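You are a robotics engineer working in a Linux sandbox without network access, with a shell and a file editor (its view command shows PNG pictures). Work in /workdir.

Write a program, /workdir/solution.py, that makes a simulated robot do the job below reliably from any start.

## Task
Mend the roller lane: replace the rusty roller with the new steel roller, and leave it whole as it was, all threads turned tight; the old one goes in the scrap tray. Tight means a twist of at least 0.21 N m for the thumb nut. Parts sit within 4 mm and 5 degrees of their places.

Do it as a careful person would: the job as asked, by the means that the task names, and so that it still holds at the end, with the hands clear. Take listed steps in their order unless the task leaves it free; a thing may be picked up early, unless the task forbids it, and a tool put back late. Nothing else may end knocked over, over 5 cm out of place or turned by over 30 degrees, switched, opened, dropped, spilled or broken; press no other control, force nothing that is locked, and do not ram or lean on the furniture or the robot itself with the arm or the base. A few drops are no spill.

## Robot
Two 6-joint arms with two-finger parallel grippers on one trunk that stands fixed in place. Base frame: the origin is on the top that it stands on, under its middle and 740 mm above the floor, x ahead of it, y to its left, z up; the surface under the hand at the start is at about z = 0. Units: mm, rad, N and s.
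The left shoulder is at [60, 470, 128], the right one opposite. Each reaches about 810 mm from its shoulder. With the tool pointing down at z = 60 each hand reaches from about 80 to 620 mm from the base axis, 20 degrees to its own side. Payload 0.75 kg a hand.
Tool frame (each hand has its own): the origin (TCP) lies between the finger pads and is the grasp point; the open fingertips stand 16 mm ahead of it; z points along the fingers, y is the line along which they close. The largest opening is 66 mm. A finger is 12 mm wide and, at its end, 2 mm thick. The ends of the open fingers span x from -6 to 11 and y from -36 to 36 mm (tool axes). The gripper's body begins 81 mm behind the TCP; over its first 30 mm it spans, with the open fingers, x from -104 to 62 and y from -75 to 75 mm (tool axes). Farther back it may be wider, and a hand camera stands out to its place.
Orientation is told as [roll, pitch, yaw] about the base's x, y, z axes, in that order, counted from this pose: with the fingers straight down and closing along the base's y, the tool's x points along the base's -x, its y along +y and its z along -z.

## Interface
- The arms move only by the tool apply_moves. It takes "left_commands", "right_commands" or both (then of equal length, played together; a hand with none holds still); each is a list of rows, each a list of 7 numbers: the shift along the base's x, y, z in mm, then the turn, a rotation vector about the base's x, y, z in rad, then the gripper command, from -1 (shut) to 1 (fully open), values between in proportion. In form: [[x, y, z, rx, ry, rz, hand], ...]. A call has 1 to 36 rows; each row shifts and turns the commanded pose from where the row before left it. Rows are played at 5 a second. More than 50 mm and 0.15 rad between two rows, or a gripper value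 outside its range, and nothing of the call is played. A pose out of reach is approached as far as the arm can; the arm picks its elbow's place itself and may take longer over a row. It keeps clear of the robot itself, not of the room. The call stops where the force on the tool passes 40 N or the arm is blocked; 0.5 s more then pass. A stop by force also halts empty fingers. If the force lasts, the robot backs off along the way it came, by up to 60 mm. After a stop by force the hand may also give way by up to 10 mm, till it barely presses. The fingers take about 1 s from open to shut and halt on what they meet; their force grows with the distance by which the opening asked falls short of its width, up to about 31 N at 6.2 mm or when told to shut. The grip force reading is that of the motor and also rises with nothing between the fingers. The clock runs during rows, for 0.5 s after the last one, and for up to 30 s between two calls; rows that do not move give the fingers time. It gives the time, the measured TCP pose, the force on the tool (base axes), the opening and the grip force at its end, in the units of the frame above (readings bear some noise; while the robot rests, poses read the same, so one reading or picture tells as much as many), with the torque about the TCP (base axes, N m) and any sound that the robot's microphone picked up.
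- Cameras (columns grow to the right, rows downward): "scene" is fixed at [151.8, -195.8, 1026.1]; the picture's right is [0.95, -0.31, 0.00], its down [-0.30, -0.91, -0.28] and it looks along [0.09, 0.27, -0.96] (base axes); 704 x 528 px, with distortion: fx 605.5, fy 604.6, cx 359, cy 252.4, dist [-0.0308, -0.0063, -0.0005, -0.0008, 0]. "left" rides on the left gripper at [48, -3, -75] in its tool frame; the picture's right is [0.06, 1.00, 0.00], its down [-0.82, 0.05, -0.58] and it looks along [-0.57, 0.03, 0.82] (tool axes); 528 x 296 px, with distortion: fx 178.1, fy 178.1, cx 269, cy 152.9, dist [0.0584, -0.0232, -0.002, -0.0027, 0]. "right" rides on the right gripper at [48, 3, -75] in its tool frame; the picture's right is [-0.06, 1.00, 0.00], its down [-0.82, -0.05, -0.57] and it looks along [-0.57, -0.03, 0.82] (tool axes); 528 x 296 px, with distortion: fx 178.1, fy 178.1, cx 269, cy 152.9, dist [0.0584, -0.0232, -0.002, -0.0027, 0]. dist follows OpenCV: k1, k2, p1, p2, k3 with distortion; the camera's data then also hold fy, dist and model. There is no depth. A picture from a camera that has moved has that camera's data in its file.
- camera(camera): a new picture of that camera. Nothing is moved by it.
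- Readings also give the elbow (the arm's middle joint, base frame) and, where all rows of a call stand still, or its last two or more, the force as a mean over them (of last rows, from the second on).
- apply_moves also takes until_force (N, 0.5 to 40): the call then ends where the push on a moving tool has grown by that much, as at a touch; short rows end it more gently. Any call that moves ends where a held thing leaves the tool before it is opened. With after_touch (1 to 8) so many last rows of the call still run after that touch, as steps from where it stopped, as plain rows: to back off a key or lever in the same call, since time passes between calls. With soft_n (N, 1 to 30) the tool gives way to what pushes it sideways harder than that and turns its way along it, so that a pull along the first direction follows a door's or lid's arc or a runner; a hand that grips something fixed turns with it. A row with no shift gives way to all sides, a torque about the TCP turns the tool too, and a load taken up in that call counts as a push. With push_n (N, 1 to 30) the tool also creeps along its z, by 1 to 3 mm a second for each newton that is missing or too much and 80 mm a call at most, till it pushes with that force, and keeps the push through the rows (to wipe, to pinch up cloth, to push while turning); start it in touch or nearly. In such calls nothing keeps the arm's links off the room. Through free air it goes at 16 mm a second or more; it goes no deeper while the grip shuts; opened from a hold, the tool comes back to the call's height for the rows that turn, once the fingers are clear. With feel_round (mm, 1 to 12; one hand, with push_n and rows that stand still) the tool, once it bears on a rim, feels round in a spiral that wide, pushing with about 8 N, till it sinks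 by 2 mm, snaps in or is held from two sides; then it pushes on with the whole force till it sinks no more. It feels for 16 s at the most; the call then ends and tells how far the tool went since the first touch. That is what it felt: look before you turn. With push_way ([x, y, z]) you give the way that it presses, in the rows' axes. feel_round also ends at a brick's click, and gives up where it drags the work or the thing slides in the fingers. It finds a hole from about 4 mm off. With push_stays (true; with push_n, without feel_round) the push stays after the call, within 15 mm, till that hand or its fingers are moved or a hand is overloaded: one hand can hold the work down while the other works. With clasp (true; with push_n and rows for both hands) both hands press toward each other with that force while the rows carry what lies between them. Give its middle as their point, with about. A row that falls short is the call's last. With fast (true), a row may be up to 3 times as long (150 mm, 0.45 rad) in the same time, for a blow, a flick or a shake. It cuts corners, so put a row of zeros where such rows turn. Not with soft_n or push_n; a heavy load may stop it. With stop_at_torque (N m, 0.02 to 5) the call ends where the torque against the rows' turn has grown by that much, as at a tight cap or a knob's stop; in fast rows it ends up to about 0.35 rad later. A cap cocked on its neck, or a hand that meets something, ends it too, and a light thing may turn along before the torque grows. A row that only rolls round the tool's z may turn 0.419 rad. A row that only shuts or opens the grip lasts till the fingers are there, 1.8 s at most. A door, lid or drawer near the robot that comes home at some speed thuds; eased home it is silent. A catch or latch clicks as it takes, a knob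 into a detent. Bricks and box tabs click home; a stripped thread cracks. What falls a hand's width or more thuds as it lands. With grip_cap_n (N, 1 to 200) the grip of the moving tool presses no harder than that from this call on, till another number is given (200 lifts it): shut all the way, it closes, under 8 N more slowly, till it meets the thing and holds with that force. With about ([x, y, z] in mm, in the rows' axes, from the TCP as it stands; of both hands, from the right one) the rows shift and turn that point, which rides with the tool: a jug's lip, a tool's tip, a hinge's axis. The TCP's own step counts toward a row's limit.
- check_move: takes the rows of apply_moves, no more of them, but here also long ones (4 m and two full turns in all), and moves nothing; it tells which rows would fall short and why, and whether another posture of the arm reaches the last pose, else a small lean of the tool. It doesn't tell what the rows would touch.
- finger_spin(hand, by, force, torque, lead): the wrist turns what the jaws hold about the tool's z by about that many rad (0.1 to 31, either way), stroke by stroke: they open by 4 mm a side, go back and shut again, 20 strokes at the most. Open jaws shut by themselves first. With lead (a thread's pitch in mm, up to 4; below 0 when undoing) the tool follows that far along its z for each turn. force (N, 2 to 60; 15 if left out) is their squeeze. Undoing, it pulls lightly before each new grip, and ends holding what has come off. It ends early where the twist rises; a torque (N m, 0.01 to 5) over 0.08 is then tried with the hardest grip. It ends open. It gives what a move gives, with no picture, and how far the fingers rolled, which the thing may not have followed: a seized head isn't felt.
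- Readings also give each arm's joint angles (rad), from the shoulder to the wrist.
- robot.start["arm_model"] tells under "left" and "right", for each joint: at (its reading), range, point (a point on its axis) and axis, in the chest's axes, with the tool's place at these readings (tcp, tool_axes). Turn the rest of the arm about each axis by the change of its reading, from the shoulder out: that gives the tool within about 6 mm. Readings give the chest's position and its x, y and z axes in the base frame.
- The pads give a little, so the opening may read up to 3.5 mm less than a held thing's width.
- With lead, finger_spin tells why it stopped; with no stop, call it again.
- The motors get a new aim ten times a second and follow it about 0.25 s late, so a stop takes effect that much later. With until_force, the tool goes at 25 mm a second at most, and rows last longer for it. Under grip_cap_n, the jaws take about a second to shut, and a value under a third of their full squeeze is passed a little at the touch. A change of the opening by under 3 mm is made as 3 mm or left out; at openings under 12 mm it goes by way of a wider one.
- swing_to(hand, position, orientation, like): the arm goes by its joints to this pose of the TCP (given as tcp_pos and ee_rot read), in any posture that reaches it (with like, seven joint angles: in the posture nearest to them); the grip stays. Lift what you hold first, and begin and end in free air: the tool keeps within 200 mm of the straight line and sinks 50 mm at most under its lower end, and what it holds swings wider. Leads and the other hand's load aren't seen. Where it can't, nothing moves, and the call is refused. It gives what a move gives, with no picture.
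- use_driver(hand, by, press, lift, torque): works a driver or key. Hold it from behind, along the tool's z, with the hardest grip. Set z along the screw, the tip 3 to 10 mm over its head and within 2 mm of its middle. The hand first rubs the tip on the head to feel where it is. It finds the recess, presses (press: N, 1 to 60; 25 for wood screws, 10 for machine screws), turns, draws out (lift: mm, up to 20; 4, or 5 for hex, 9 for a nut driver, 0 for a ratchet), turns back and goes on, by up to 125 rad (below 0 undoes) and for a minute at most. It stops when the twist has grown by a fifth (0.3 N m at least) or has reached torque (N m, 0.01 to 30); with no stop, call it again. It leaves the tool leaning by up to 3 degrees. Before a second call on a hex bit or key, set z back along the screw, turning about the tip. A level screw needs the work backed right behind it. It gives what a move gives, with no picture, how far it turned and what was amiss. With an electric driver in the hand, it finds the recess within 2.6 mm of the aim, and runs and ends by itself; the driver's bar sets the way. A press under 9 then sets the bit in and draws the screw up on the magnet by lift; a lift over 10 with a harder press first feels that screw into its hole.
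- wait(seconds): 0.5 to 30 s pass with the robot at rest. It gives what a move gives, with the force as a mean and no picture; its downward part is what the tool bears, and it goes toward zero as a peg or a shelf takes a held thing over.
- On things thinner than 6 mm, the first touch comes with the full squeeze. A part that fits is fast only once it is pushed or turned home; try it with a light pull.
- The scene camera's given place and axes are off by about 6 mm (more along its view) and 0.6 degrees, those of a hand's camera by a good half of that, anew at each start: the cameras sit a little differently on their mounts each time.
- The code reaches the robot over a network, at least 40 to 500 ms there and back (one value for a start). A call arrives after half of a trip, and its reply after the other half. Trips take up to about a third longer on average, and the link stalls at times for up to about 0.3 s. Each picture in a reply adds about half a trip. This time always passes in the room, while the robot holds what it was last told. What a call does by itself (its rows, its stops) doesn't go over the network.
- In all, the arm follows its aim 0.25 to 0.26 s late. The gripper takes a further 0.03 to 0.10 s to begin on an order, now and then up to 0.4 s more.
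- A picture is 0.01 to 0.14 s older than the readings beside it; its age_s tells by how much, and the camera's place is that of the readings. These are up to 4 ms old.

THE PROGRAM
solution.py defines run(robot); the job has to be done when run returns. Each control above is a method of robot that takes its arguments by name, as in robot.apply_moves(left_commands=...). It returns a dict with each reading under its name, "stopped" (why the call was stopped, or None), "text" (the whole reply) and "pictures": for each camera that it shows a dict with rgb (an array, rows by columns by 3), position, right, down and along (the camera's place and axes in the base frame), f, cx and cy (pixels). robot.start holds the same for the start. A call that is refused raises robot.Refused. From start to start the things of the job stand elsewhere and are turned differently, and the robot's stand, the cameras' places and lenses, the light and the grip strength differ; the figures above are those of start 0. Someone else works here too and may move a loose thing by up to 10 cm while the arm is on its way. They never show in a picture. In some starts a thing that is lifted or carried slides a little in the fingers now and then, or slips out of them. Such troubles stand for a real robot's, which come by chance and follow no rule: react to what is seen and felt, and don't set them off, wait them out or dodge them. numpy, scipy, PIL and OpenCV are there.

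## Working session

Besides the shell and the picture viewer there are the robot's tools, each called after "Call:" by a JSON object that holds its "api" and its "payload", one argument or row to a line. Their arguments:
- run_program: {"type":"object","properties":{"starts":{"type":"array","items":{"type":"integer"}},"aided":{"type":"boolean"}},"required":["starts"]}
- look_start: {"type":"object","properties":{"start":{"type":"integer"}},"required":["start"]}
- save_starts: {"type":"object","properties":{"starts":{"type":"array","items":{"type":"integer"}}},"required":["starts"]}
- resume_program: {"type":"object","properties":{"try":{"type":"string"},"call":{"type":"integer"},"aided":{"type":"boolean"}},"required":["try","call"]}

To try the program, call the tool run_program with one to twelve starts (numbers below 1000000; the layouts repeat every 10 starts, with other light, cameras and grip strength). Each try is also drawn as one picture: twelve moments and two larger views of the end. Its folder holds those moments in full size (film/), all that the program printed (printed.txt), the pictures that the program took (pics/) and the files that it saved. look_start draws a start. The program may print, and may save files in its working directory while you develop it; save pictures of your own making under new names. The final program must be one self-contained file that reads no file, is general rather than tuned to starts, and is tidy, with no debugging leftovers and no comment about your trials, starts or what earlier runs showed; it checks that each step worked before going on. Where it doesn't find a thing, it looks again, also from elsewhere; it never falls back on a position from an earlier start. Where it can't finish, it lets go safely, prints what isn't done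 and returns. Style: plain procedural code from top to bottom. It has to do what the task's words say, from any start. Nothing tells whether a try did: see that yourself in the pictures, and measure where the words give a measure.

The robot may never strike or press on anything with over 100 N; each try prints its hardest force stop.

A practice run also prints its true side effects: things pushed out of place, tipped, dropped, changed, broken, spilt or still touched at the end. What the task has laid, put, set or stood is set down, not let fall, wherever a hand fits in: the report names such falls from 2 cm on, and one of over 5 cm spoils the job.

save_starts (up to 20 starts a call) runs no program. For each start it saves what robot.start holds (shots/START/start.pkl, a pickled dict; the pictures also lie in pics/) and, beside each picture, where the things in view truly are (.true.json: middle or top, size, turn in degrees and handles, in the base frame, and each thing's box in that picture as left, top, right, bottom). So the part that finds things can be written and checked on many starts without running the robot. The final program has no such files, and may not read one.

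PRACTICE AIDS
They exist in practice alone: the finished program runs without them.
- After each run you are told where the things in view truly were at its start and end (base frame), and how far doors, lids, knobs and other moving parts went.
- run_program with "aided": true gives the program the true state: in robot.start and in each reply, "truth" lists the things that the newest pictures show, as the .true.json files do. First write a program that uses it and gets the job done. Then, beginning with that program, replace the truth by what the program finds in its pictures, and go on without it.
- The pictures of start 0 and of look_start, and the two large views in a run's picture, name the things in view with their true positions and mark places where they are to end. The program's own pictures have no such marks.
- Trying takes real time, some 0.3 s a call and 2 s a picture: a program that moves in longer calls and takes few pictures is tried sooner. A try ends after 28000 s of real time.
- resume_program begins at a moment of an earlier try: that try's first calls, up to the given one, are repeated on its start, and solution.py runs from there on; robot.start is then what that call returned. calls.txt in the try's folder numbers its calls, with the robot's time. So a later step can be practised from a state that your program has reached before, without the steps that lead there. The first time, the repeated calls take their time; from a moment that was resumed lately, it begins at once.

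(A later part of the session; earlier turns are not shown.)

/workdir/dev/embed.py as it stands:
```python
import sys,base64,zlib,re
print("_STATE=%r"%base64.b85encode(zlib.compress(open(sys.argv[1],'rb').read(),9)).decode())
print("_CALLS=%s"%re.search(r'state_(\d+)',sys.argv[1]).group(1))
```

Call:
{"api": "run_program", "payload": {
  "starts": [1042,150,151,152,153,154,155,156,157,158,159,162]
}}

```text
start 1042: the program ran to its end; ended at 1325 s after 992 calls; force stops 0; side effects: none; picture: runs/043_start1042/film.png
truly, at the start (base frame, mm): roller lane frame middle [335.0, 227.0, 51.0], turned -95.0 degrees; steel roller middle [347.0, 364.0, 45.0], turned -95.0 degrees; steel roller middle [342.0, 309.0, 45.0], turned -95.0 degrees; steel roller middle [338.0, 254.0, 45.0], turned -95.0 degrees; steel roller middle [355.0, -76.0, 30.0], turned -90.0 degrees; steel roller middle [328.0, 145.0, 45.0], turned -95.0 degrees; steel roller middle [323.0, 90.0, 45.0], turned -95.0 degrees; keeper bar middle [250.0, 234.0, 56.0], turned -95.0 degrees; guide rail middle [250.0, 234.0, 75.0], turned -95.0 degrees; keeper bar middle [420.0, 220.0, 56.0], turned -95.0 degrees; guide rail middle [420.0, 220.0, 75.0], turned -95.0 degrees; thumb nut middle [250.0, 234.0, 96.0], turned -95.0 degrees; thumb nut middle [420.0, 220.0, 96.0], turned -95.0 degrees; rusty roller middle [333.0, 200.0, 45.0], turned -95.0 degrees; roller lane leaflet middle [608.0, 169.0, 133.0], turned -87.0 degrees; scrap tray middle [467.0, -214.0, 18.0], turned -96.0 degrees
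truly, at the end (base frame, mm): roller lane frame middle [335.0, 227.0, 51.0], turned -95.0 degrees; steel roller middle [347.0, 363.0, 45.0], turned -95.0 degrees; steel roller middle [342.0, 309.0, 45.0], turned -95.0 degrees; steel roller middle [338.0, 254.0, 45.0], turned -95.0 degrees; steel roller middle [334.0, 199.0, 45.0], turned -95.0 degrees; steel roller middle [328.0, 144.0, 45.0], turned -95.0 degrees; steel roller middle [323.0, 89.0, 45.0], turned -95.0 degrees; keeper bar middle [250.0, 234.0, 56.0], turned -95.0 degrees; guide rail middle [251.0, 235.0, 75.0], turned -95.0 degrees; keeper bar middle [420.0, 220.0, 56.0], turned -95.0 degrees; guide rail middle [421.0, 219.0, 75.0], turned -95.0 degrees; thumb nut middle [250.0, 234.0, 96.0], turned 34.0 degrees; thumb nut middle [420.0, 220.0, 96.0], turned 34.0 degrees; rusty roller middle [468.0, -215.0, 20.0], turned -97.0 degrees; scrap tray top [467.0, -214.0, 4.0], turned -96.0 degrees
The lane is mended, and the rusty roller is in the scrap tray.

start 150: the program ran to its end; ended at 646 s after 459 calls; force stops 0; side effects: none; picture: runs/043_start150/film.png
truly, at the start (base frame, mm): roller lane frame middle [199.0, 149.0, 51.0], turned -91.0 degrees; steel roller middle [203.0, 286.0, 45.0], turned -91.0 degrees; steel roller middle [201.0, 231.0, 45.0], turned -91.0 degrees; steel roller middle [200.0, 176.0, 45.0], turned -91.0 degrees; steel roller middle [355.0, -76.0, 30.0], turned -90.0 degrees; steel roller middle [197.0, 66.0, 45.0], turned -91.0 degrees; steel roller middle [196.0, 11.0, 45.0], turned -91.0 degrees; keeper bar middle [114.0, 151.0, 56.0], turned -91.0 degrees; guide rail middle [114.0, 151.0, 75.0], turned -91.0 degrees; keeper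 bar middle [285.0, 146.0, 56.0], turned -91.0 degrees; guide rail middle [285.0, 146.0, 75.0], turned -91.0 degrees; thumb nut middle [114.0, 151.0, 96.0], turned -91.0 degrees; thumb nut middle [285.0, 146.0, 96.0], turned -91.0 degrees; rusty roller middle [198.0, 121.0, 45.0], turned -91.0 degrees; scrap tray top [351.0, -203.0, 4.0], turned -105.0 degrees; roller lane leaflet middle [650.0, 113.0, 133.0], turned -87.0 degrees
truly, at the end (base frame, mm): roller lane frame middle [199.0, 149.0, 51.0], turned -91.0 degrees; steel roller middle [203.0, 285.0, 45.0], turned -91.0 degrees; steel roller middle [201.0, 230.0, 45.0], turned -91.0 degrees; steel roller middle [200.0, 175.0, 45.0], turned -91.0 degrees; steel roller middle [355.0, -76.0, 30.0], turned -90.0 degrees; steel roller middle [197.0, 66.0, 45.0], turned -91.0 degrees; steel roller middle [196.0, 11.0, 45.0], turned -91.0 degrees; keeper bar middle [549.0, 519.0, 6.0], turned -90.0 degrees; guide rail middle [432.0, 521.0, 13.0], turned -91.0 degrees; keeper bar middle [492.0, 475.0, 6.0], turned -91.0 degrees; guide rail middle [366.0, 355.0, 13.0], turned -61.0 degrees; thumb nut middle [387.0, 45.0, 8.0], turned 85.0 degrees; thumb nut middle [389.0, 114.0, 8.0], turned 7.0 degrees; rusty roller middle [624.0, 451.0, 16.0], turned 179.0 degrees; scrap tray top [351.0, -203.0, 4.0], turned -105.0 degrees
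Trouble: the rusty roller's place is out of the left arm's reach.
Trouble: there is no free place for the rusty roller.
Trouble: there is no free place for the rusty roller.
Trouble: there is no free place for the rusty roller.
Trouble: there is no free place for the rusty roller.
Trouble: there is no free place for the rusty roller.
Trouble: there is no free place for the rusty roller.
Giving up: it did not work in seven attempts.
Not done: scrap the rusty roller, refit the new roller, refit the far keeper bar, refit the far guide rail, refit the near keeper bar, refit the near guide rail, screw on the far thumb nut, screw on the near thumb nut.

start 151: the program ran to its end; ended at 1463 s after 1001 calls; force stops 0; side effects: none; picture: runs/043_start151/film.png
truly, at the start (base frame, mm): roller lane frame middle [297.0, 263.0, 51.0], turned -111.0 degrees; steel roller middle [346.0, 392.0, 45.0], turned -111.0 degrees; steel roller middle [327.0, 340.0, 45.0], turned -111.0 degrees; steel roller middle [307.0, 289.0, 45.0], turned -111.0 degrees; steel roller middle [355.0, -76.0, 30.0], turned -90.0 degrees; steel roller middle [268.0, 186.0, 45.0], turned -111.0 degrees; steel roller middle [248.0, 135.0, 45.0], turned -111.0 degrees; keeper bar middle [217.0, 294.0, 56.0], turned -111.0 degrees; guide rail middle [217.0, 294.0, 75.0], turned -111.0 degrees; keeper bar middle [377.0, 233.0, 56.0], turned -111.0 degrees; guide rail middle [377.0, 233.0, 75.0], turned -111.0 degrees; thumb nut middle [217.0, 294.0, 96.0], turned -111.0 degrees; thumb nut middle [377.0, 233.0, 96.0], turned -111.0 degrees; rusty roller middle [287.0, 238.0, 45.0], turned -111.0 degrees; scrap tray top [412.0, -179.0, 4.0], turned -83.0 degrees; scrap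 tray middle [412.0, -179.0, 18.0], turned -83.0 degrees
truly, at the end (base frame, mm): roller lane frame middle [297.0, 263.0, 51.0], turned -111.0 degrees; steel roller middle [346.0, 391.0, 45.0], turned -111.0 degrees; steel roller middle [327.0, 340.0, 45.0], turned -111.0 degrees; steel roller middle [307.0, 288.0, 45.0], turned -111.0 degrees; steel roller middle [289.0, 237.0, 45.0], turned 69.0 degrees; steel roller middle [267.0, 186.0, 45.0], turned -111.0 degrees; steel roller middle [248.0, 134.0, 45.0], turned -111.0 degrees; keeper bar middle [218.0, 293.0, 56.0], turned -111.0 degrees; guide rail middle [217.0, 293.0, 75.0], turned -111.0 degrees; keeper bar middle [378.0, 233.0, 56.0], turned -111.0 degrees; guide rail middle [377.0, 232.0, 75.0], turned -111.0 degrees; thumb nut middle [217.0, 294.0, 96.0], turned 20.0 degrees; thumb nut middle [377.0, 233.0, 96.0], turned 20.0 degrees; rusty roller middle [413.0, -182.0, 20.0], turned -83.0 degrees; scrap tray top [412.0, -179.0, 4.0], turned -83.0 degrees
The lane is mended, and the rusty roller is in the scrap tray.

start 152: the program ran to its end; ended at 1313 s after 940 calls; force stops 0; side effects: none; picture: runs/043_start152/film.png
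truly, at the start (base frame, mm): roller lane frame middle [335.0, 227.0, 51.0], turned -95.0 degrees; steel roller middle [347.0, 364.0, 45.0], turned -95.0 degrees; steel roller middle [342.0, 309.0, 45.0], turned -95.0 degrees; steel roller middle [338.0, 254.0, 45.0], turned -95.0 degrees; steel roller middle [355.0, -76.0, 30.0], turned -90.0 degrees; steel roller middle [328.0, 145.0, 45.0], turned -95.0 degrees; steel roller middle [323.0, 90.0, 45.0], turned -95.0 degrees; keeper bar middle [250.0, 234.0, 56.0], turned -95.0 degrees; guide rail middle [250.0, 234.0, 75.0], turned -95.0 degrees; keeper bar middle [420.0, 220.0, 56.0], turned -95.0 degrees; guide rail middle [420.0, 220.0, 75.0], turned -95.0 degrees; thumb nut middle [250.0, 234.0, 96.0], turned -95.0 degrees; thumb nut middle [420.0, 220.0, 96.0], turned -95.0 degrees; rusty roller middle [333.0, 200.0, 45.0], turned -95.0 degrees; scrap tray top [467.0, -214.0, 4.0], turned -96.0 degrees; roller lane leaflet middle [608.0, 169.0, 133.0], turned -87.0 degrees
truly, at the end (base frame, mm): roller lane frame middle [335.0, 227.0, 51.0], turned -95.0 degrees; steel roller middle [347.0, 365.0, 45.0], turned -95.0 degrees; steel roller middle [342.0, 310.0, 45.0], turned -95.0 degrees; steel roller middle [337.0, 255.0, 45.0], turned -95.0 degrees; steel roller middle [331.0, 200.0, 45.0], turned -95.0 degrees; steel roller middle [328.0, 145.0, 45.0], turned -95.0 degrees; steel roller middle [323.0, 91.0, 45.0], turned -95.0 degrees; keeper bar middle [249.0, 235.0, 56.0], turned -95.0 degrees; guide rail middle [249.0, 234.0, 75.0], turned -95.0 degrees; keeper bar middle [421.0, 220.0, 56.0], turned -95.0 degrees; guide rail middle [420.0, 220.0, 75.0], turned -95.0 degrees; thumb nut middle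 [250.0, 234.0, 96.0], turned -22.0 degrees; thumb nut middle [420.0, 220.0, 96.0], turned 37.0 degrees; rusty roller middle [469.0, -213.0, 20.0], turned -97.0 degrees; scrap tray top [467.0, -214.0, 4.0], turned -96.0 degrees
The lane is mended, and the rusty roller is in the scrap tray.

start 153: the program ran to its end; ended at 1325 s after 993 calls; force stops 0; side effects: none; picture: runs/043_start153/film.png
truly, at the start (base frame, mm): roller lane frame middle [275.0, 218.0, 51.0], turned -77.0 degrees; steel roller middle [245.0, 352.0, 45.0], turned -77.0 degrees; steel roller middle [257.0, 298.0, 45.0], turned -77.0 degrees; steel roller middle [269.0, 245.0, 45.0], turned -77.0 degrees; steel roller middle [255.0, -76.0, 30.0], turned -90.0 degrees; steel roller middle [294.0, 138.0, 45.0], turned -77.0 degrees; steel roller middle [306.0, 84.0, 45.0], turned -77.0 degrees; keeper bar middle [192.0, 199.0, 56.0], turned -77.0 degrees; guide rail middle [192.0, 199.0, 75.0], turned -77.0 degrees; keeper bar middle [359.0, 237.0, 56.0], turned -77.0 degrees; guide rail middle [359.0, 237.0, 75.0], turned -77.0 degrees; thumb nut middle [192.0, 199.0, 96.0], turned -77.0 degrees; thumb nut middle [359.0, 237.0, 96.0], turned -77.0 degrees; rusty roller middle [281.0, 191.0, 45.0], turned -77.0 degrees; scrap tray top [223.0, -178.0, 4.0], turned -95.0 degrees; scrap tray middle [223.0, -178.0, 18.0], turned -95.0 degrees
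truly, at the end (base frame, mm): roller lane frame middle [275.0, 218.0, 51.0], turned -77.0 degrees; steel roller middle [245.0, 352.0, 45.0], turned -77.0 degrees; steel roller middle [257.0, 298.0, 45.0], turned -77.0 degrees; steel roller middle [269.0, 244.0, 45.0], turned -77.0 degrees; steel roller middle [280.0, 191.0, 45.0], turned -77.0 degrees; steel roller middle [294.0, 137.0, 45.0], turned -77.0 degrees; steel roller middle [306.0, 83.0, 45.0], turned -77.0 degrees; keeper bar middle [192.0, 198.0, 56.0], turned -77.0 degrees; guide rail middle [192.0, 200.0, 75.0], turned -77.0 degrees; keeper bar middle [359.0, 236.0, 56.0], turned -77.0 degrees; guide rail middle [359.0, 236.0, 75.0], turned -77.0 degrees; thumb nut middle [192.0, 199.0, 96.0], turned 61.0 degrees; thumb nut middle [359.0, 237.0, 96.0], turned 53.0 degrees; rusty roller middle [222.0, -182.0, 20.0], turned -96.0 degrees; scrap tray top [223.0, -177.0, 4.0], turned -95.0 degrees
The lane is mended, and the rusty roller is in the scrap tray.

start 154: the program ran to its end; ended at 1428 s after 1081 calls; force stops 0; side effects: none; picture: runs/043_start154/film.png
truly, at the start (base frame, mm): roller lane frame middle [232.0, 165.0, 51.0], turned -66.0 degrees; steel roller middle [176.0, 290.0, 45.0], turned -66.0 degrees; steel roller middle [198.0, 240.0, 45.0], turned -66.0 degrees; steel roller middle [220.0, 190.0, 45.0], turned -66.0 degrees; steel roller middle [255.0, -76.0, 30.0], turned -90.0 degrees; steel roller middle [265.0, 89.0, 45.0], turned -66.0 degrees; steel roller middle [287.0, 39.0, 45.0], turned -66.0 degrees; keeper bar middle [153.0, 130.0, 56.0], turned -66.0 degrees; guide rail middle [153.0, 130.0, 75.0], turned -66.0 degrees; keeper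 bar middle [310.0, 199.0, 56.0], turned -66.0 degrees; guide rail middle [310.0, 199.0, 75.0], turned -66.0 degrees; thumb nut middle [153.0, 130.0, 96.0], turned -66.0 degrees; thumb nut middle [310.0, 199.0, 96.0], turned -66.0 degrees; rusty roller middle [243.0, 139.0, 45.0], turned -66.0 degrees; scrap tray top [389.0, -192.0, 4.0], turned -86.0 degrees; roller lane leaflet middle [541.0, 102.0, 133.0], turned -90.0 degrees
truly, at the end (base frame, mm): roller lane frame middle [232.0, 164.0, 51.0], turned -66.0 degrees; steel roller middle [176.0, 290.0, 45.0], turned -66.0 degrees; steel roller middle [198.0, 239.0, 45.0], turned -66.0 degrees; steel roller middle [221.0, 189.0, 45.0], turned -66.0 degrees; steel roller middle [242.0, 139.0, 45.0], turned -66.0 degrees; steel roller middle [265.0, 89.0, 45.0], turned -66.0 degrees; steel roller middle [288.0, 38.0, 45.0], turned -66.0 degrees; keeper bar middle [153.0, 130.0, 56.0], turned -66.0 degrees; guide rail middle [153.0, 129.0, 75.0], turned -66.0 degrees; keeper bar middle [311.0, 199.0, 56.0], turned -66.0 degrees; guide rail middle [310.0, 198.0, 75.0], turned -66.0 degrees; thumb nut middle [153.0, 130.0, 96.0], turned 68.0 degrees; thumb nut middle [310.0, 199.0, 96.0], turned -39.0 degrees; rusty roller middle [392.0, -192.0, 20.0], turned -87.0 degrees; scrap tray top [389.0, -192.0, 4.0], turned -86.0 degrees
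The lane is mended, and the rusty roller is in the scrap tray.

start 155: the program ran to its end; ended at 1819 s after 1033 calls; force stops 0; side effects: none; picture: runs/043_start155/film.png
truly, at the start (base frame, mm): roller lane frame middle [295.0, 213.0, 51.0], turned -74.0 degrees; steel roller middle [257.0, 345.0, 45.0], turned -74.0 degrees; steel roller middle [272.0, 292.0, 45.0], turned -74.0 degrees; steel roller middle [288.0, 240.0, 45.0], turned -74.0 degrees; steel roller middle [255.0, -76.0, 30.0], turned -90.0 degrees; steel roller middle [318.0, 134.0, 45.0], turned -74.0 degrees; steel roller middle [333.0, 81.0, 45.0], turned -74.0 degrees; keeper bar middle [213.0, 190.0, 56.0], turned -74.0 degrees; guide rail middle [213.0, 190.0, 75.0], turned -74.0 degrees; keeper bar middle [377.0, 237.0, 56.0], turned -74.0 degrees; guide rail middle [377.0, 237.0, 75.0], turned -74.0 degrees; thumb nut middle [213.0, 190.0, 96.0], turned -74.0 degrees; thumb nut middle [377.0, 237.0, 96.0], turned -74.0 degrees; rusty roller middle [303.0, 187.0, 45.0], turned -74.0 degrees; scrap tray top [146.0, -214.0, 4.0], turned -73.0 degrees; scrap tray middle [146.0, -214.0, 18.0], turned -73.0 degrees
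truly, at the end (base frame, mm): roller lane frame middle [295.0, 213.0, 51.0], turned -74.0 degrees; steel roller middle [257.0, 345.0, 45.0], turned -74.0 degrees; steel roller middle [272.0, 292.0, 45.0], turned -74.0 degrees; steel roller middle [288.0, 239.0, 45.0], turned -74.0 degrees; steel roller middle [303.0, 186.0, 45.0], turned -74.0 degrees; steel roller middle [318.0, 133.0, 45.0], turned -74.0 degrees; steel roller middle [333.0, 81.0, 45.0], turned -74.0 degrees; keeper bar middle [214.0, 189.0, 56.0], turned -74.0 degrees; guide rail middle [213.0, 190.0, 75.0], turned -74.0 degrees; keeper bar middle [377.0, 237.0, 56.0], turned -74.0 degrees; guide rail middle [377.0, 238.0, 75.0], turned -74.0 degrees; thumb nut middle [213.0, 190.0, 96.0], turned 55.0 degrees; thumb nut middle [377.0, 237.0, 96.0], turned 56.0 degrees; rusty roller middle [145.0, -217.0, 20.0], turned -74.0 degrees; scrap tray top [146.0, -214.0, 4.0], turned -73.0 degrees
Trouble: the far guide rail slipped out of the fingers.
Trouble: the near keeper bar slipped out of the fingers.
The lane is mended, and the rusty roller is in the scrap tray.

start 156: the program ran to its end; ended at 1544 s after 1156 calls; force stops 0; side effects: none; picture: runs/043_start156/film.png
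truly, at the start (base frame, mm): roller lane frame middle [280.0, 237.0, 51.0], turned -100.0 degrees; steel roller middle [303.0, 373.0, 45.0], turned -100.0 degrees; steel roller middle [294.0, 319.0, 45.0], turned -100.0 degrees; steel roller middle [284.0, 264.0, 45.0], turned -100.0 degrees; steel roller middle [355.0, -76.0, 30.0], turned -90.0 degrees; steel roller middle [265.0, 156.0, 45.0], turned -100.0 degrees; steel roller middle [256.0, 102.0, 45.0], turned -100.0 degrees; keeper bar middle [195.0, 252.0, 56.0], turned -100.0 degrees; guide rail middle [195.0, 252.0, 75.0], turned -100.0 degrees; keeper bar middle [364.0, 222.0, 56.0], turned -100.0 degrees; guide rail middle [364.0, 222.0, 75.0], turned -100.0 degrees; thumb nut middle [195.0, 252.0, 96.0], turned -100.0 degrees; thumb nut middle [364.0, 222.0, 96.0], turned -100.0 degrees; rusty roller middle [275.0, 210.0, 45.0], turned -100.0 degrees; scrap tray top [423.0, -192.0, 4.0], turned -94.0 degrees; scrap tray middle [423.0, -192.0, 18.0], turned -94.0 degrees
truly, at the end (base frame, mm): roller lane frame middle [280.0, 237.0, 51.0], turned -100.0 degrees; steel roller middle [304.0, 373.0, 45.0], turned -100.0 degrees; steel roller middle [294.0, 319.0, 45.0], turned -100.0 degrees; steel roller middle [285.0, 265.0, 45.0], turned -100.0 degrees; steel roller middle [274.0, 210.0, 45.0], turned -100.0 degrees; steel roller middle [266.0, 157.0, 45.0], turned -100.0 degrees; steel roller middle [256.0, 102.0, 45.0], turned -100.0 degrees; keeper bar middle [196.0, 253.0, 56.0], turned -100.0 degrees; guide rail middle [195.0, 253.0, 75.0], turned -100.0 degrees; keeper bar middle [364.0, 223.0, 56.0], turned -100.0 degrees; guide rail middle [364.0, 222.0, 75.0], turned -100.0 degrees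; thumb nut middle [195.0, 252.0, 96.0], turned -17.0 degrees; thumb nut middle [364.0, 223.0, 96.0], turned 38.0 degrees; rusty roller middle [423.0, -195.0, 20.0], turned -95.0 degrees; scrap tray top [423.0, -192.0, 4.0], turned -94.0 degrees
Trouble: the new roller's place is out of the left arm's reach.
Trouble: the near keeper bar is not where it was.
The lane is mended, and the rusty roller is in the scrap tray.

start 157: the program ran to its end; ended at 1444 s after 966 calls; force stops 0; side effects: none; picture: runs/043_start157/film.png
truly, at the start (base frame, mm): roller lane frame middle [234.0, 192.0, 51.0], turned -89.0 degrees; steel roller middle [232.0, 330.0, 45.0], turned -89.0 degrees; steel roller middle [233.0, 275.0, 45.0], turned -89.0 degrees; steel roller middle [234.0, 220.0, 45.0], turned -89.0 degrees; steel roller middle [355.0, -76.0, 30.0], turned -90.0 degrees; steel roller middle [236.0, 110.0, 45.0], turned -89.0 degrees; steel roller middle [237.0, 55.0, 45.0], turned -89.0 degrees; keeper bar middle [149.0, 191.0, 56.0], turned -89.0 degrees; guide rail middle [149.0, 191.0, 75.0], turned -89.0 degrees; keeper bar middle [320.0, 194.0, 56.0], turned -89.0 degrees; guide rail middle [320.0, 194.0, 75.0], turned -89.0 degrees; thumb nut middle [149.0, 191.0, 96.0], turned -89.0 degrees; thumb nut middle [320.0, 194.0, 96.0], turned -89.0 degrees; rusty roller middle [235.0, 165.0, 45.0], turned -89.0 degrees; scrap tray top [342.0, -186.0, 4.0], turned -85.0 degrees; roller lane leaflet middle [665.0, 225.0, 133.0], turned -87.0 degrees
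truly, at the end (base frame, mm): roller lane frame middle [234.0, 192.0, 51.0], turned -89.0 degrees; steel roller middle [232.0, 329.0, 45.0], turned -89.0 degrees; steel roller middle [233.0, 274.0, 45.0], turned -89.0 degrees; steel roller middle [234.0, 219.0, 45.0], turned -89.0 degrees; steel roller middle [234.0, 165.0, 45.0], turned -89.0 degrees; steel roller middle [236.0, 109.0, 45.0], turned -89.0 degrees; steel roller middle [237.0, 54.0, 45.0], turned -89.0 degrees; keeper bar middle [149.0, 190.0, 56.0], turned -89.0 degrees; guide rail middle [150.0, 190.0, 75.0], turned -89.0 degrees; keeper bar middle [319.0, 194.0, 56.0], turned -89.0 degrees; guide rail middle [319.0, 194.0, 75.0], turned -89.0 degrees; thumb nut middle [149.0, 191.0, 96.0], turned 37.0 degrees; thumb nut middle [320.0, 194.0, 96.0], turned 38.0 degrees; rusty roller middle [339.0, -186.0, 20.0], turned -86.0 degrees; scrap tray top [342.0, -186.0, 4.0], turned -85.0 degrees
The lane is mended, and the rusty roller is in the scrap tray.

start 158: the program ran to its end; ended at 1207 s after 921 calls; force stops 0; side effects: none; picture: runs/043_start158/film.png
truly, at the start (base frame, mm): roller lane frame middle [287.0, 287.0, 51.0], turned -94.0 degrees; steel roller middle [296.0, 424.0, 45.0], turned -94.0 degrees; steel roller middle [292.0, 369.0, 45.0], turned -94.0 degrees; steel roller middle [289.0, 314.0, 45.0], turned -94.0 degrees; steel roller middle [255.0, -76.0, 30.0], turned -90.0 degrees; steel roller middle [281.0, 204.0, 45.0], turned -94.0 degrees; steel roller middle [278.0, 149.0, 45.0], turned -94.0 degrees; keeper bar middle [201.0, 292.0, 56.0], turned -94.0 degrees; guide rail middle [201.0, 292.0, 75.0], turned -94.0 degrees;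 keeper bar middle [372.0, 281.0, 56.0], turned -94.0 degrees; guide rail middle [372.0, 281.0, 75.0], turned -94.0 degrees; thumb nut middle [201.0, 292.0, 96.0], turned -94.0 degrees; thumb nut middle [372.0, 281.0, 96.0], turned -94.0 degrees; rusty roller middle [285.0, 259.0, 45.0], turned -94.0 degrees; scrap tray top [277.0, -169.0, 4.0], turned -86.0 degrees; scrap tray middle [277.0, -169.0, 18.0], turned -86.0 degrees
truly, at the end (base frame, mm): roller lane frame middle [287.0, 287.0, 51.0], turned -94.0 degrees; steel roller middle [296.0, 423.0, 45.0], turned -94.0 degrees; steel roller middle [292.0, 368.0, 45.0], turned -94.0 degrees; steel roller middle [289.0, 314.0, 45.0], turned -94.0 degrees; steel roller middle [285.0, 259.0, 45.0], turned -94.0 degrees; steel roller middle [281.0, 204.0, 45.0], turned -94.0 degrees; steel roller middle [278.0, 149.0, 45.0], turned -94.0 degrees; keeper bar middle [202.0, 293.0, 56.0], turned -94.0 degrees; guide rail middle [202.0, 292.0, 75.0], turned -94.0 degrees; keeper bar middle [372.0, 281.0, 56.0], turned -94.0 degrees; guide rail middle [373.0, 281.0, 75.0], turned -94.0 degrees; thumb nut middle [202.0, 292.0, 96.0], turned 39.0 degrees; thumb nut middle [372.0, 281.0, 96.0], turned 38.0 degrees; rusty roller middle [277.0, -175.0, 20.0], turned -88.0 degrees; scrap tray top [277.0, -169.0, 4.0], turned -86.0 degrees
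The lane is mended, and the rusty roller is in the scrap tray.

start 159: the program ran to its end; ended at 1719 s after 1089 calls; force stops 0; side effects: none; picture: runs/043_start159/film.png
truly, at the start (base frame, mm): roller lane frame middle [397.0, 387.0, 51.0], turned -121.0 degrees; steel roller middle [468.0, 506.0, 45.0], turned -121.0 degrees; steel roller middle [440.0, 458.0, 45.0], turned -121.0 degrees; steel roller middle [412.0, 411.0, 45.0], turned -121.0 degrees; steel roller middle [355.0, -76.0, 30.0], turned -90.0 degrees; steel roller middle [355.0, 316.0, 45.0], turned -121.0 degrees; steel roller middle [327.0, 269.0, 45.0], turned -121.0 degrees; keeper bar middle [324.0, 431.0, 56.0], turned -121.0 degrees; guide rail middle [324.0, 431.0, 75.0], turned -121.0 degrees; keeper bar middle [471.0, 344.0, 56.0], turned -121.0 degrees; guide rail middle [471.0, 344.0, 75.0], turned -121.0 degrees; thumb nut middle [324.0, 431.0, 96.0], turned -121.0 degrees; thumb nut middle [471.0, 344.0, 96.0], turned -121.0 degrees; rusty roller middle [383.0, 364.0, 45.0], turned -121.0 degrees; scrap tray top [277.0, -182.0, 4.0], turned 103.0 degrees; scrap tray middle [277.0, -182.0, 18.0], turned 103.0 degrees
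truly, at the end (base frame, mm): roller lane frame middle [397.0, 387.0, 51.0], turned -121.0 degrees; steel roller middle [468.0, 506.0, 45.0], turned -121.0 degrees; steel roller middle [440.0, 459.0, 45.0], turned -121.0 degrees; steel roller middle [412.0, 412.0, 45.0], turned -121.0 degrees; steel roller middle [384.0, 363.0, 45.0], turned 59.0 degrees; steel roller middle [356.0, 317.0, 45.0], turned -121.0 degrees; steel roller middle [328.0, 270.0, 45.0], turned -121.0 degrees; keeper bar middle [324.0, 430.0, 56.0], turned -121.0 degrees; guide rail middle [323.0, 430.0, 75.0], turned -121.0 degrees; keeper bar middle [470.0, 343.0, 56.0], turned -121.0 degrees; guide rail middle [470.0, 344.0, 75.0], turned -121.0 degrees; thumb nut middle [324.0, 431.0, 96.0], turned 21.0 degrees; thumb nut middle [471.0, 344.0, 96.0], turned 13.0 degrees; rusty roller middle [271.0, -181.0, 20.0], turned -75.0 degrees; scrap tray top [277.0, -182.0, 4.0], turned 103.0 degrees
Trouble: the new roller's place is out of the left arm's reach.
Trouble: the far thumb nut is not where it was.
The lane is mended, and the rusty roller is in the scrap tray.

start 162: the program ran to its end; ended at 1380 s after 1011 calls; force stops 0; side effects: none; picture: runs/043_start162/film.png
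truly, at the start (base frame, mm): roller lane frame middle [335.0, 227.0, 51.0], turned -95.0 degrees; steel roller middle [347.0, 364.0, 45.0], turned -95.0 degrees; steel roller middle [342.0, 309.0, 45.0], turned -95.0 degrees; steel roller middle [338.0, 254.0, 45.0], turned -95.0 degrees; steel roller middle [355.0, -76.0, 30.0], turned -90.0 degrees; steel roller middle [328.0, 145.0, 45.0], turned -95.0 degrees; steel roller middle [323.0, 90.0, 45.0], turned -95.0 degrees; keeper bar middle [250.0, 234.0, 56.0], turned -95.0 degrees; guide rail middle [250.0, 234.0, 75.0], turned -95.0 degrees; keeper bar middle [420.0, 220.0, 56.0], turned -95.0 degrees; guide rail middle [420.0, 220.0, 75.0], turned -95.0 degrees; thumb nut middle [250.0, 234.0, 96.0], turned -95.0 degrees; thumb nut middle [420.0, 220.0, 96.0], turned -95.0 degrees; rusty roller middle [333.0, 200.0, 45.0], turned -95.0 degrees; scrap tray top [467.0, -214.0, 4.0], turned -96.0 degrees; roller lane leaflet middle [608.0, 169.0, 133.0], turned -87.0 degrees
truly, at the end (base frame, mm): roller lane frame middle [335.0, 227.0, 51.0], turned -95.0 degrees; steel roller middle [347.0, 363.0, 45.0], turned -95.0 degrees; steel roller middle [342.0, 309.0, 45.0], turned -95.0 degrees; steel roller middle [337.0, 254.0, 45.0], turned -95.0 degrees; steel roller middle [333.0, 200.0, 45.0], turned -95.0 degrees; steel roller middle [328.0, 144.0, 45.0], turned -95.0 degrees; steel roller middle [323.0, 89.0, 45.0], turned -95.0 degrees; keeper bar middle [498.0, 607.0, 6.0], turned -61.0 degrees; guide rail middle [450.0, 578.0, 13.0], turned -60.0 degrees; keeper bar middle [420.0, 219.0, 56.0], turned -95.0 degrees; guide rail middle [123.0, 222.0, 9.0], turned 71.0 degrees; thumb nut middle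 [311.0, 536.0, 8.0], turned 113.0 degrees; thumb nut middle [343.0, 458.0, 8.0], turned 82.0 degrees; rusty roller middle [466.0, -214.0, 20.0], turned -96.0 degrees; scrap tray top [467.0, -214.0, 4.0], turned -96.0 degrees
Trouble: the new roller's place is out of the left arm's reach.
Trouble: the far guide rail slipped out of the fingers.
Trouble: the left arm cannot get there.
Trouble: the left arm cannot get there.
Trouble: the left arm cannot get there.
Trouble: the far guide rail leaves the fingers no room.
Trouble: the far guide rail slipped out of the fingers.
Trouble: the left arm cannot get there.
Giving up: it did not work in seven attempts.
Not done: refit the far guide rail, refit the near keeper bar, refit the near guide rail, screw on the far thumb nut, screw on the near thumb nut.
```

```bash
cd /workdir; ls; wc -l src/*.py; cat dev/final.sh dev/mk.sh
```

```text
__pycache__
dev
pics
runs
shots
solution.py
src
src_019
src_025
src_031
src_033
src_034
src_040
start0
   73 src/a_geom.py
  120 src/b_model.py
  295 src/c_vision.py
   63 src/d_fingers.py
  349 src/e_arm.py
  383 src/f_bench.py
  209 src/g_parts.py
  103 src/h_nut.py
  297 src/i_fallen.py
  132 src/y_run.py
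 2024 total
#!/bin/bash
cd /workdir; cat src/[a-y]*.py > solution.py; python3 -m py_compile solution.py; wc -l solution.py; md5sum solution.py
#!/bin/bash
# mk.sh runfile [state.pkl]
cd /workdir; (cat src/[a-y]*.py dev/devtail.py; [ -n "$2" ] && python3 dev/embed.py $2; cat $1) > solution.py; python3 -m py_compile solution.py
```

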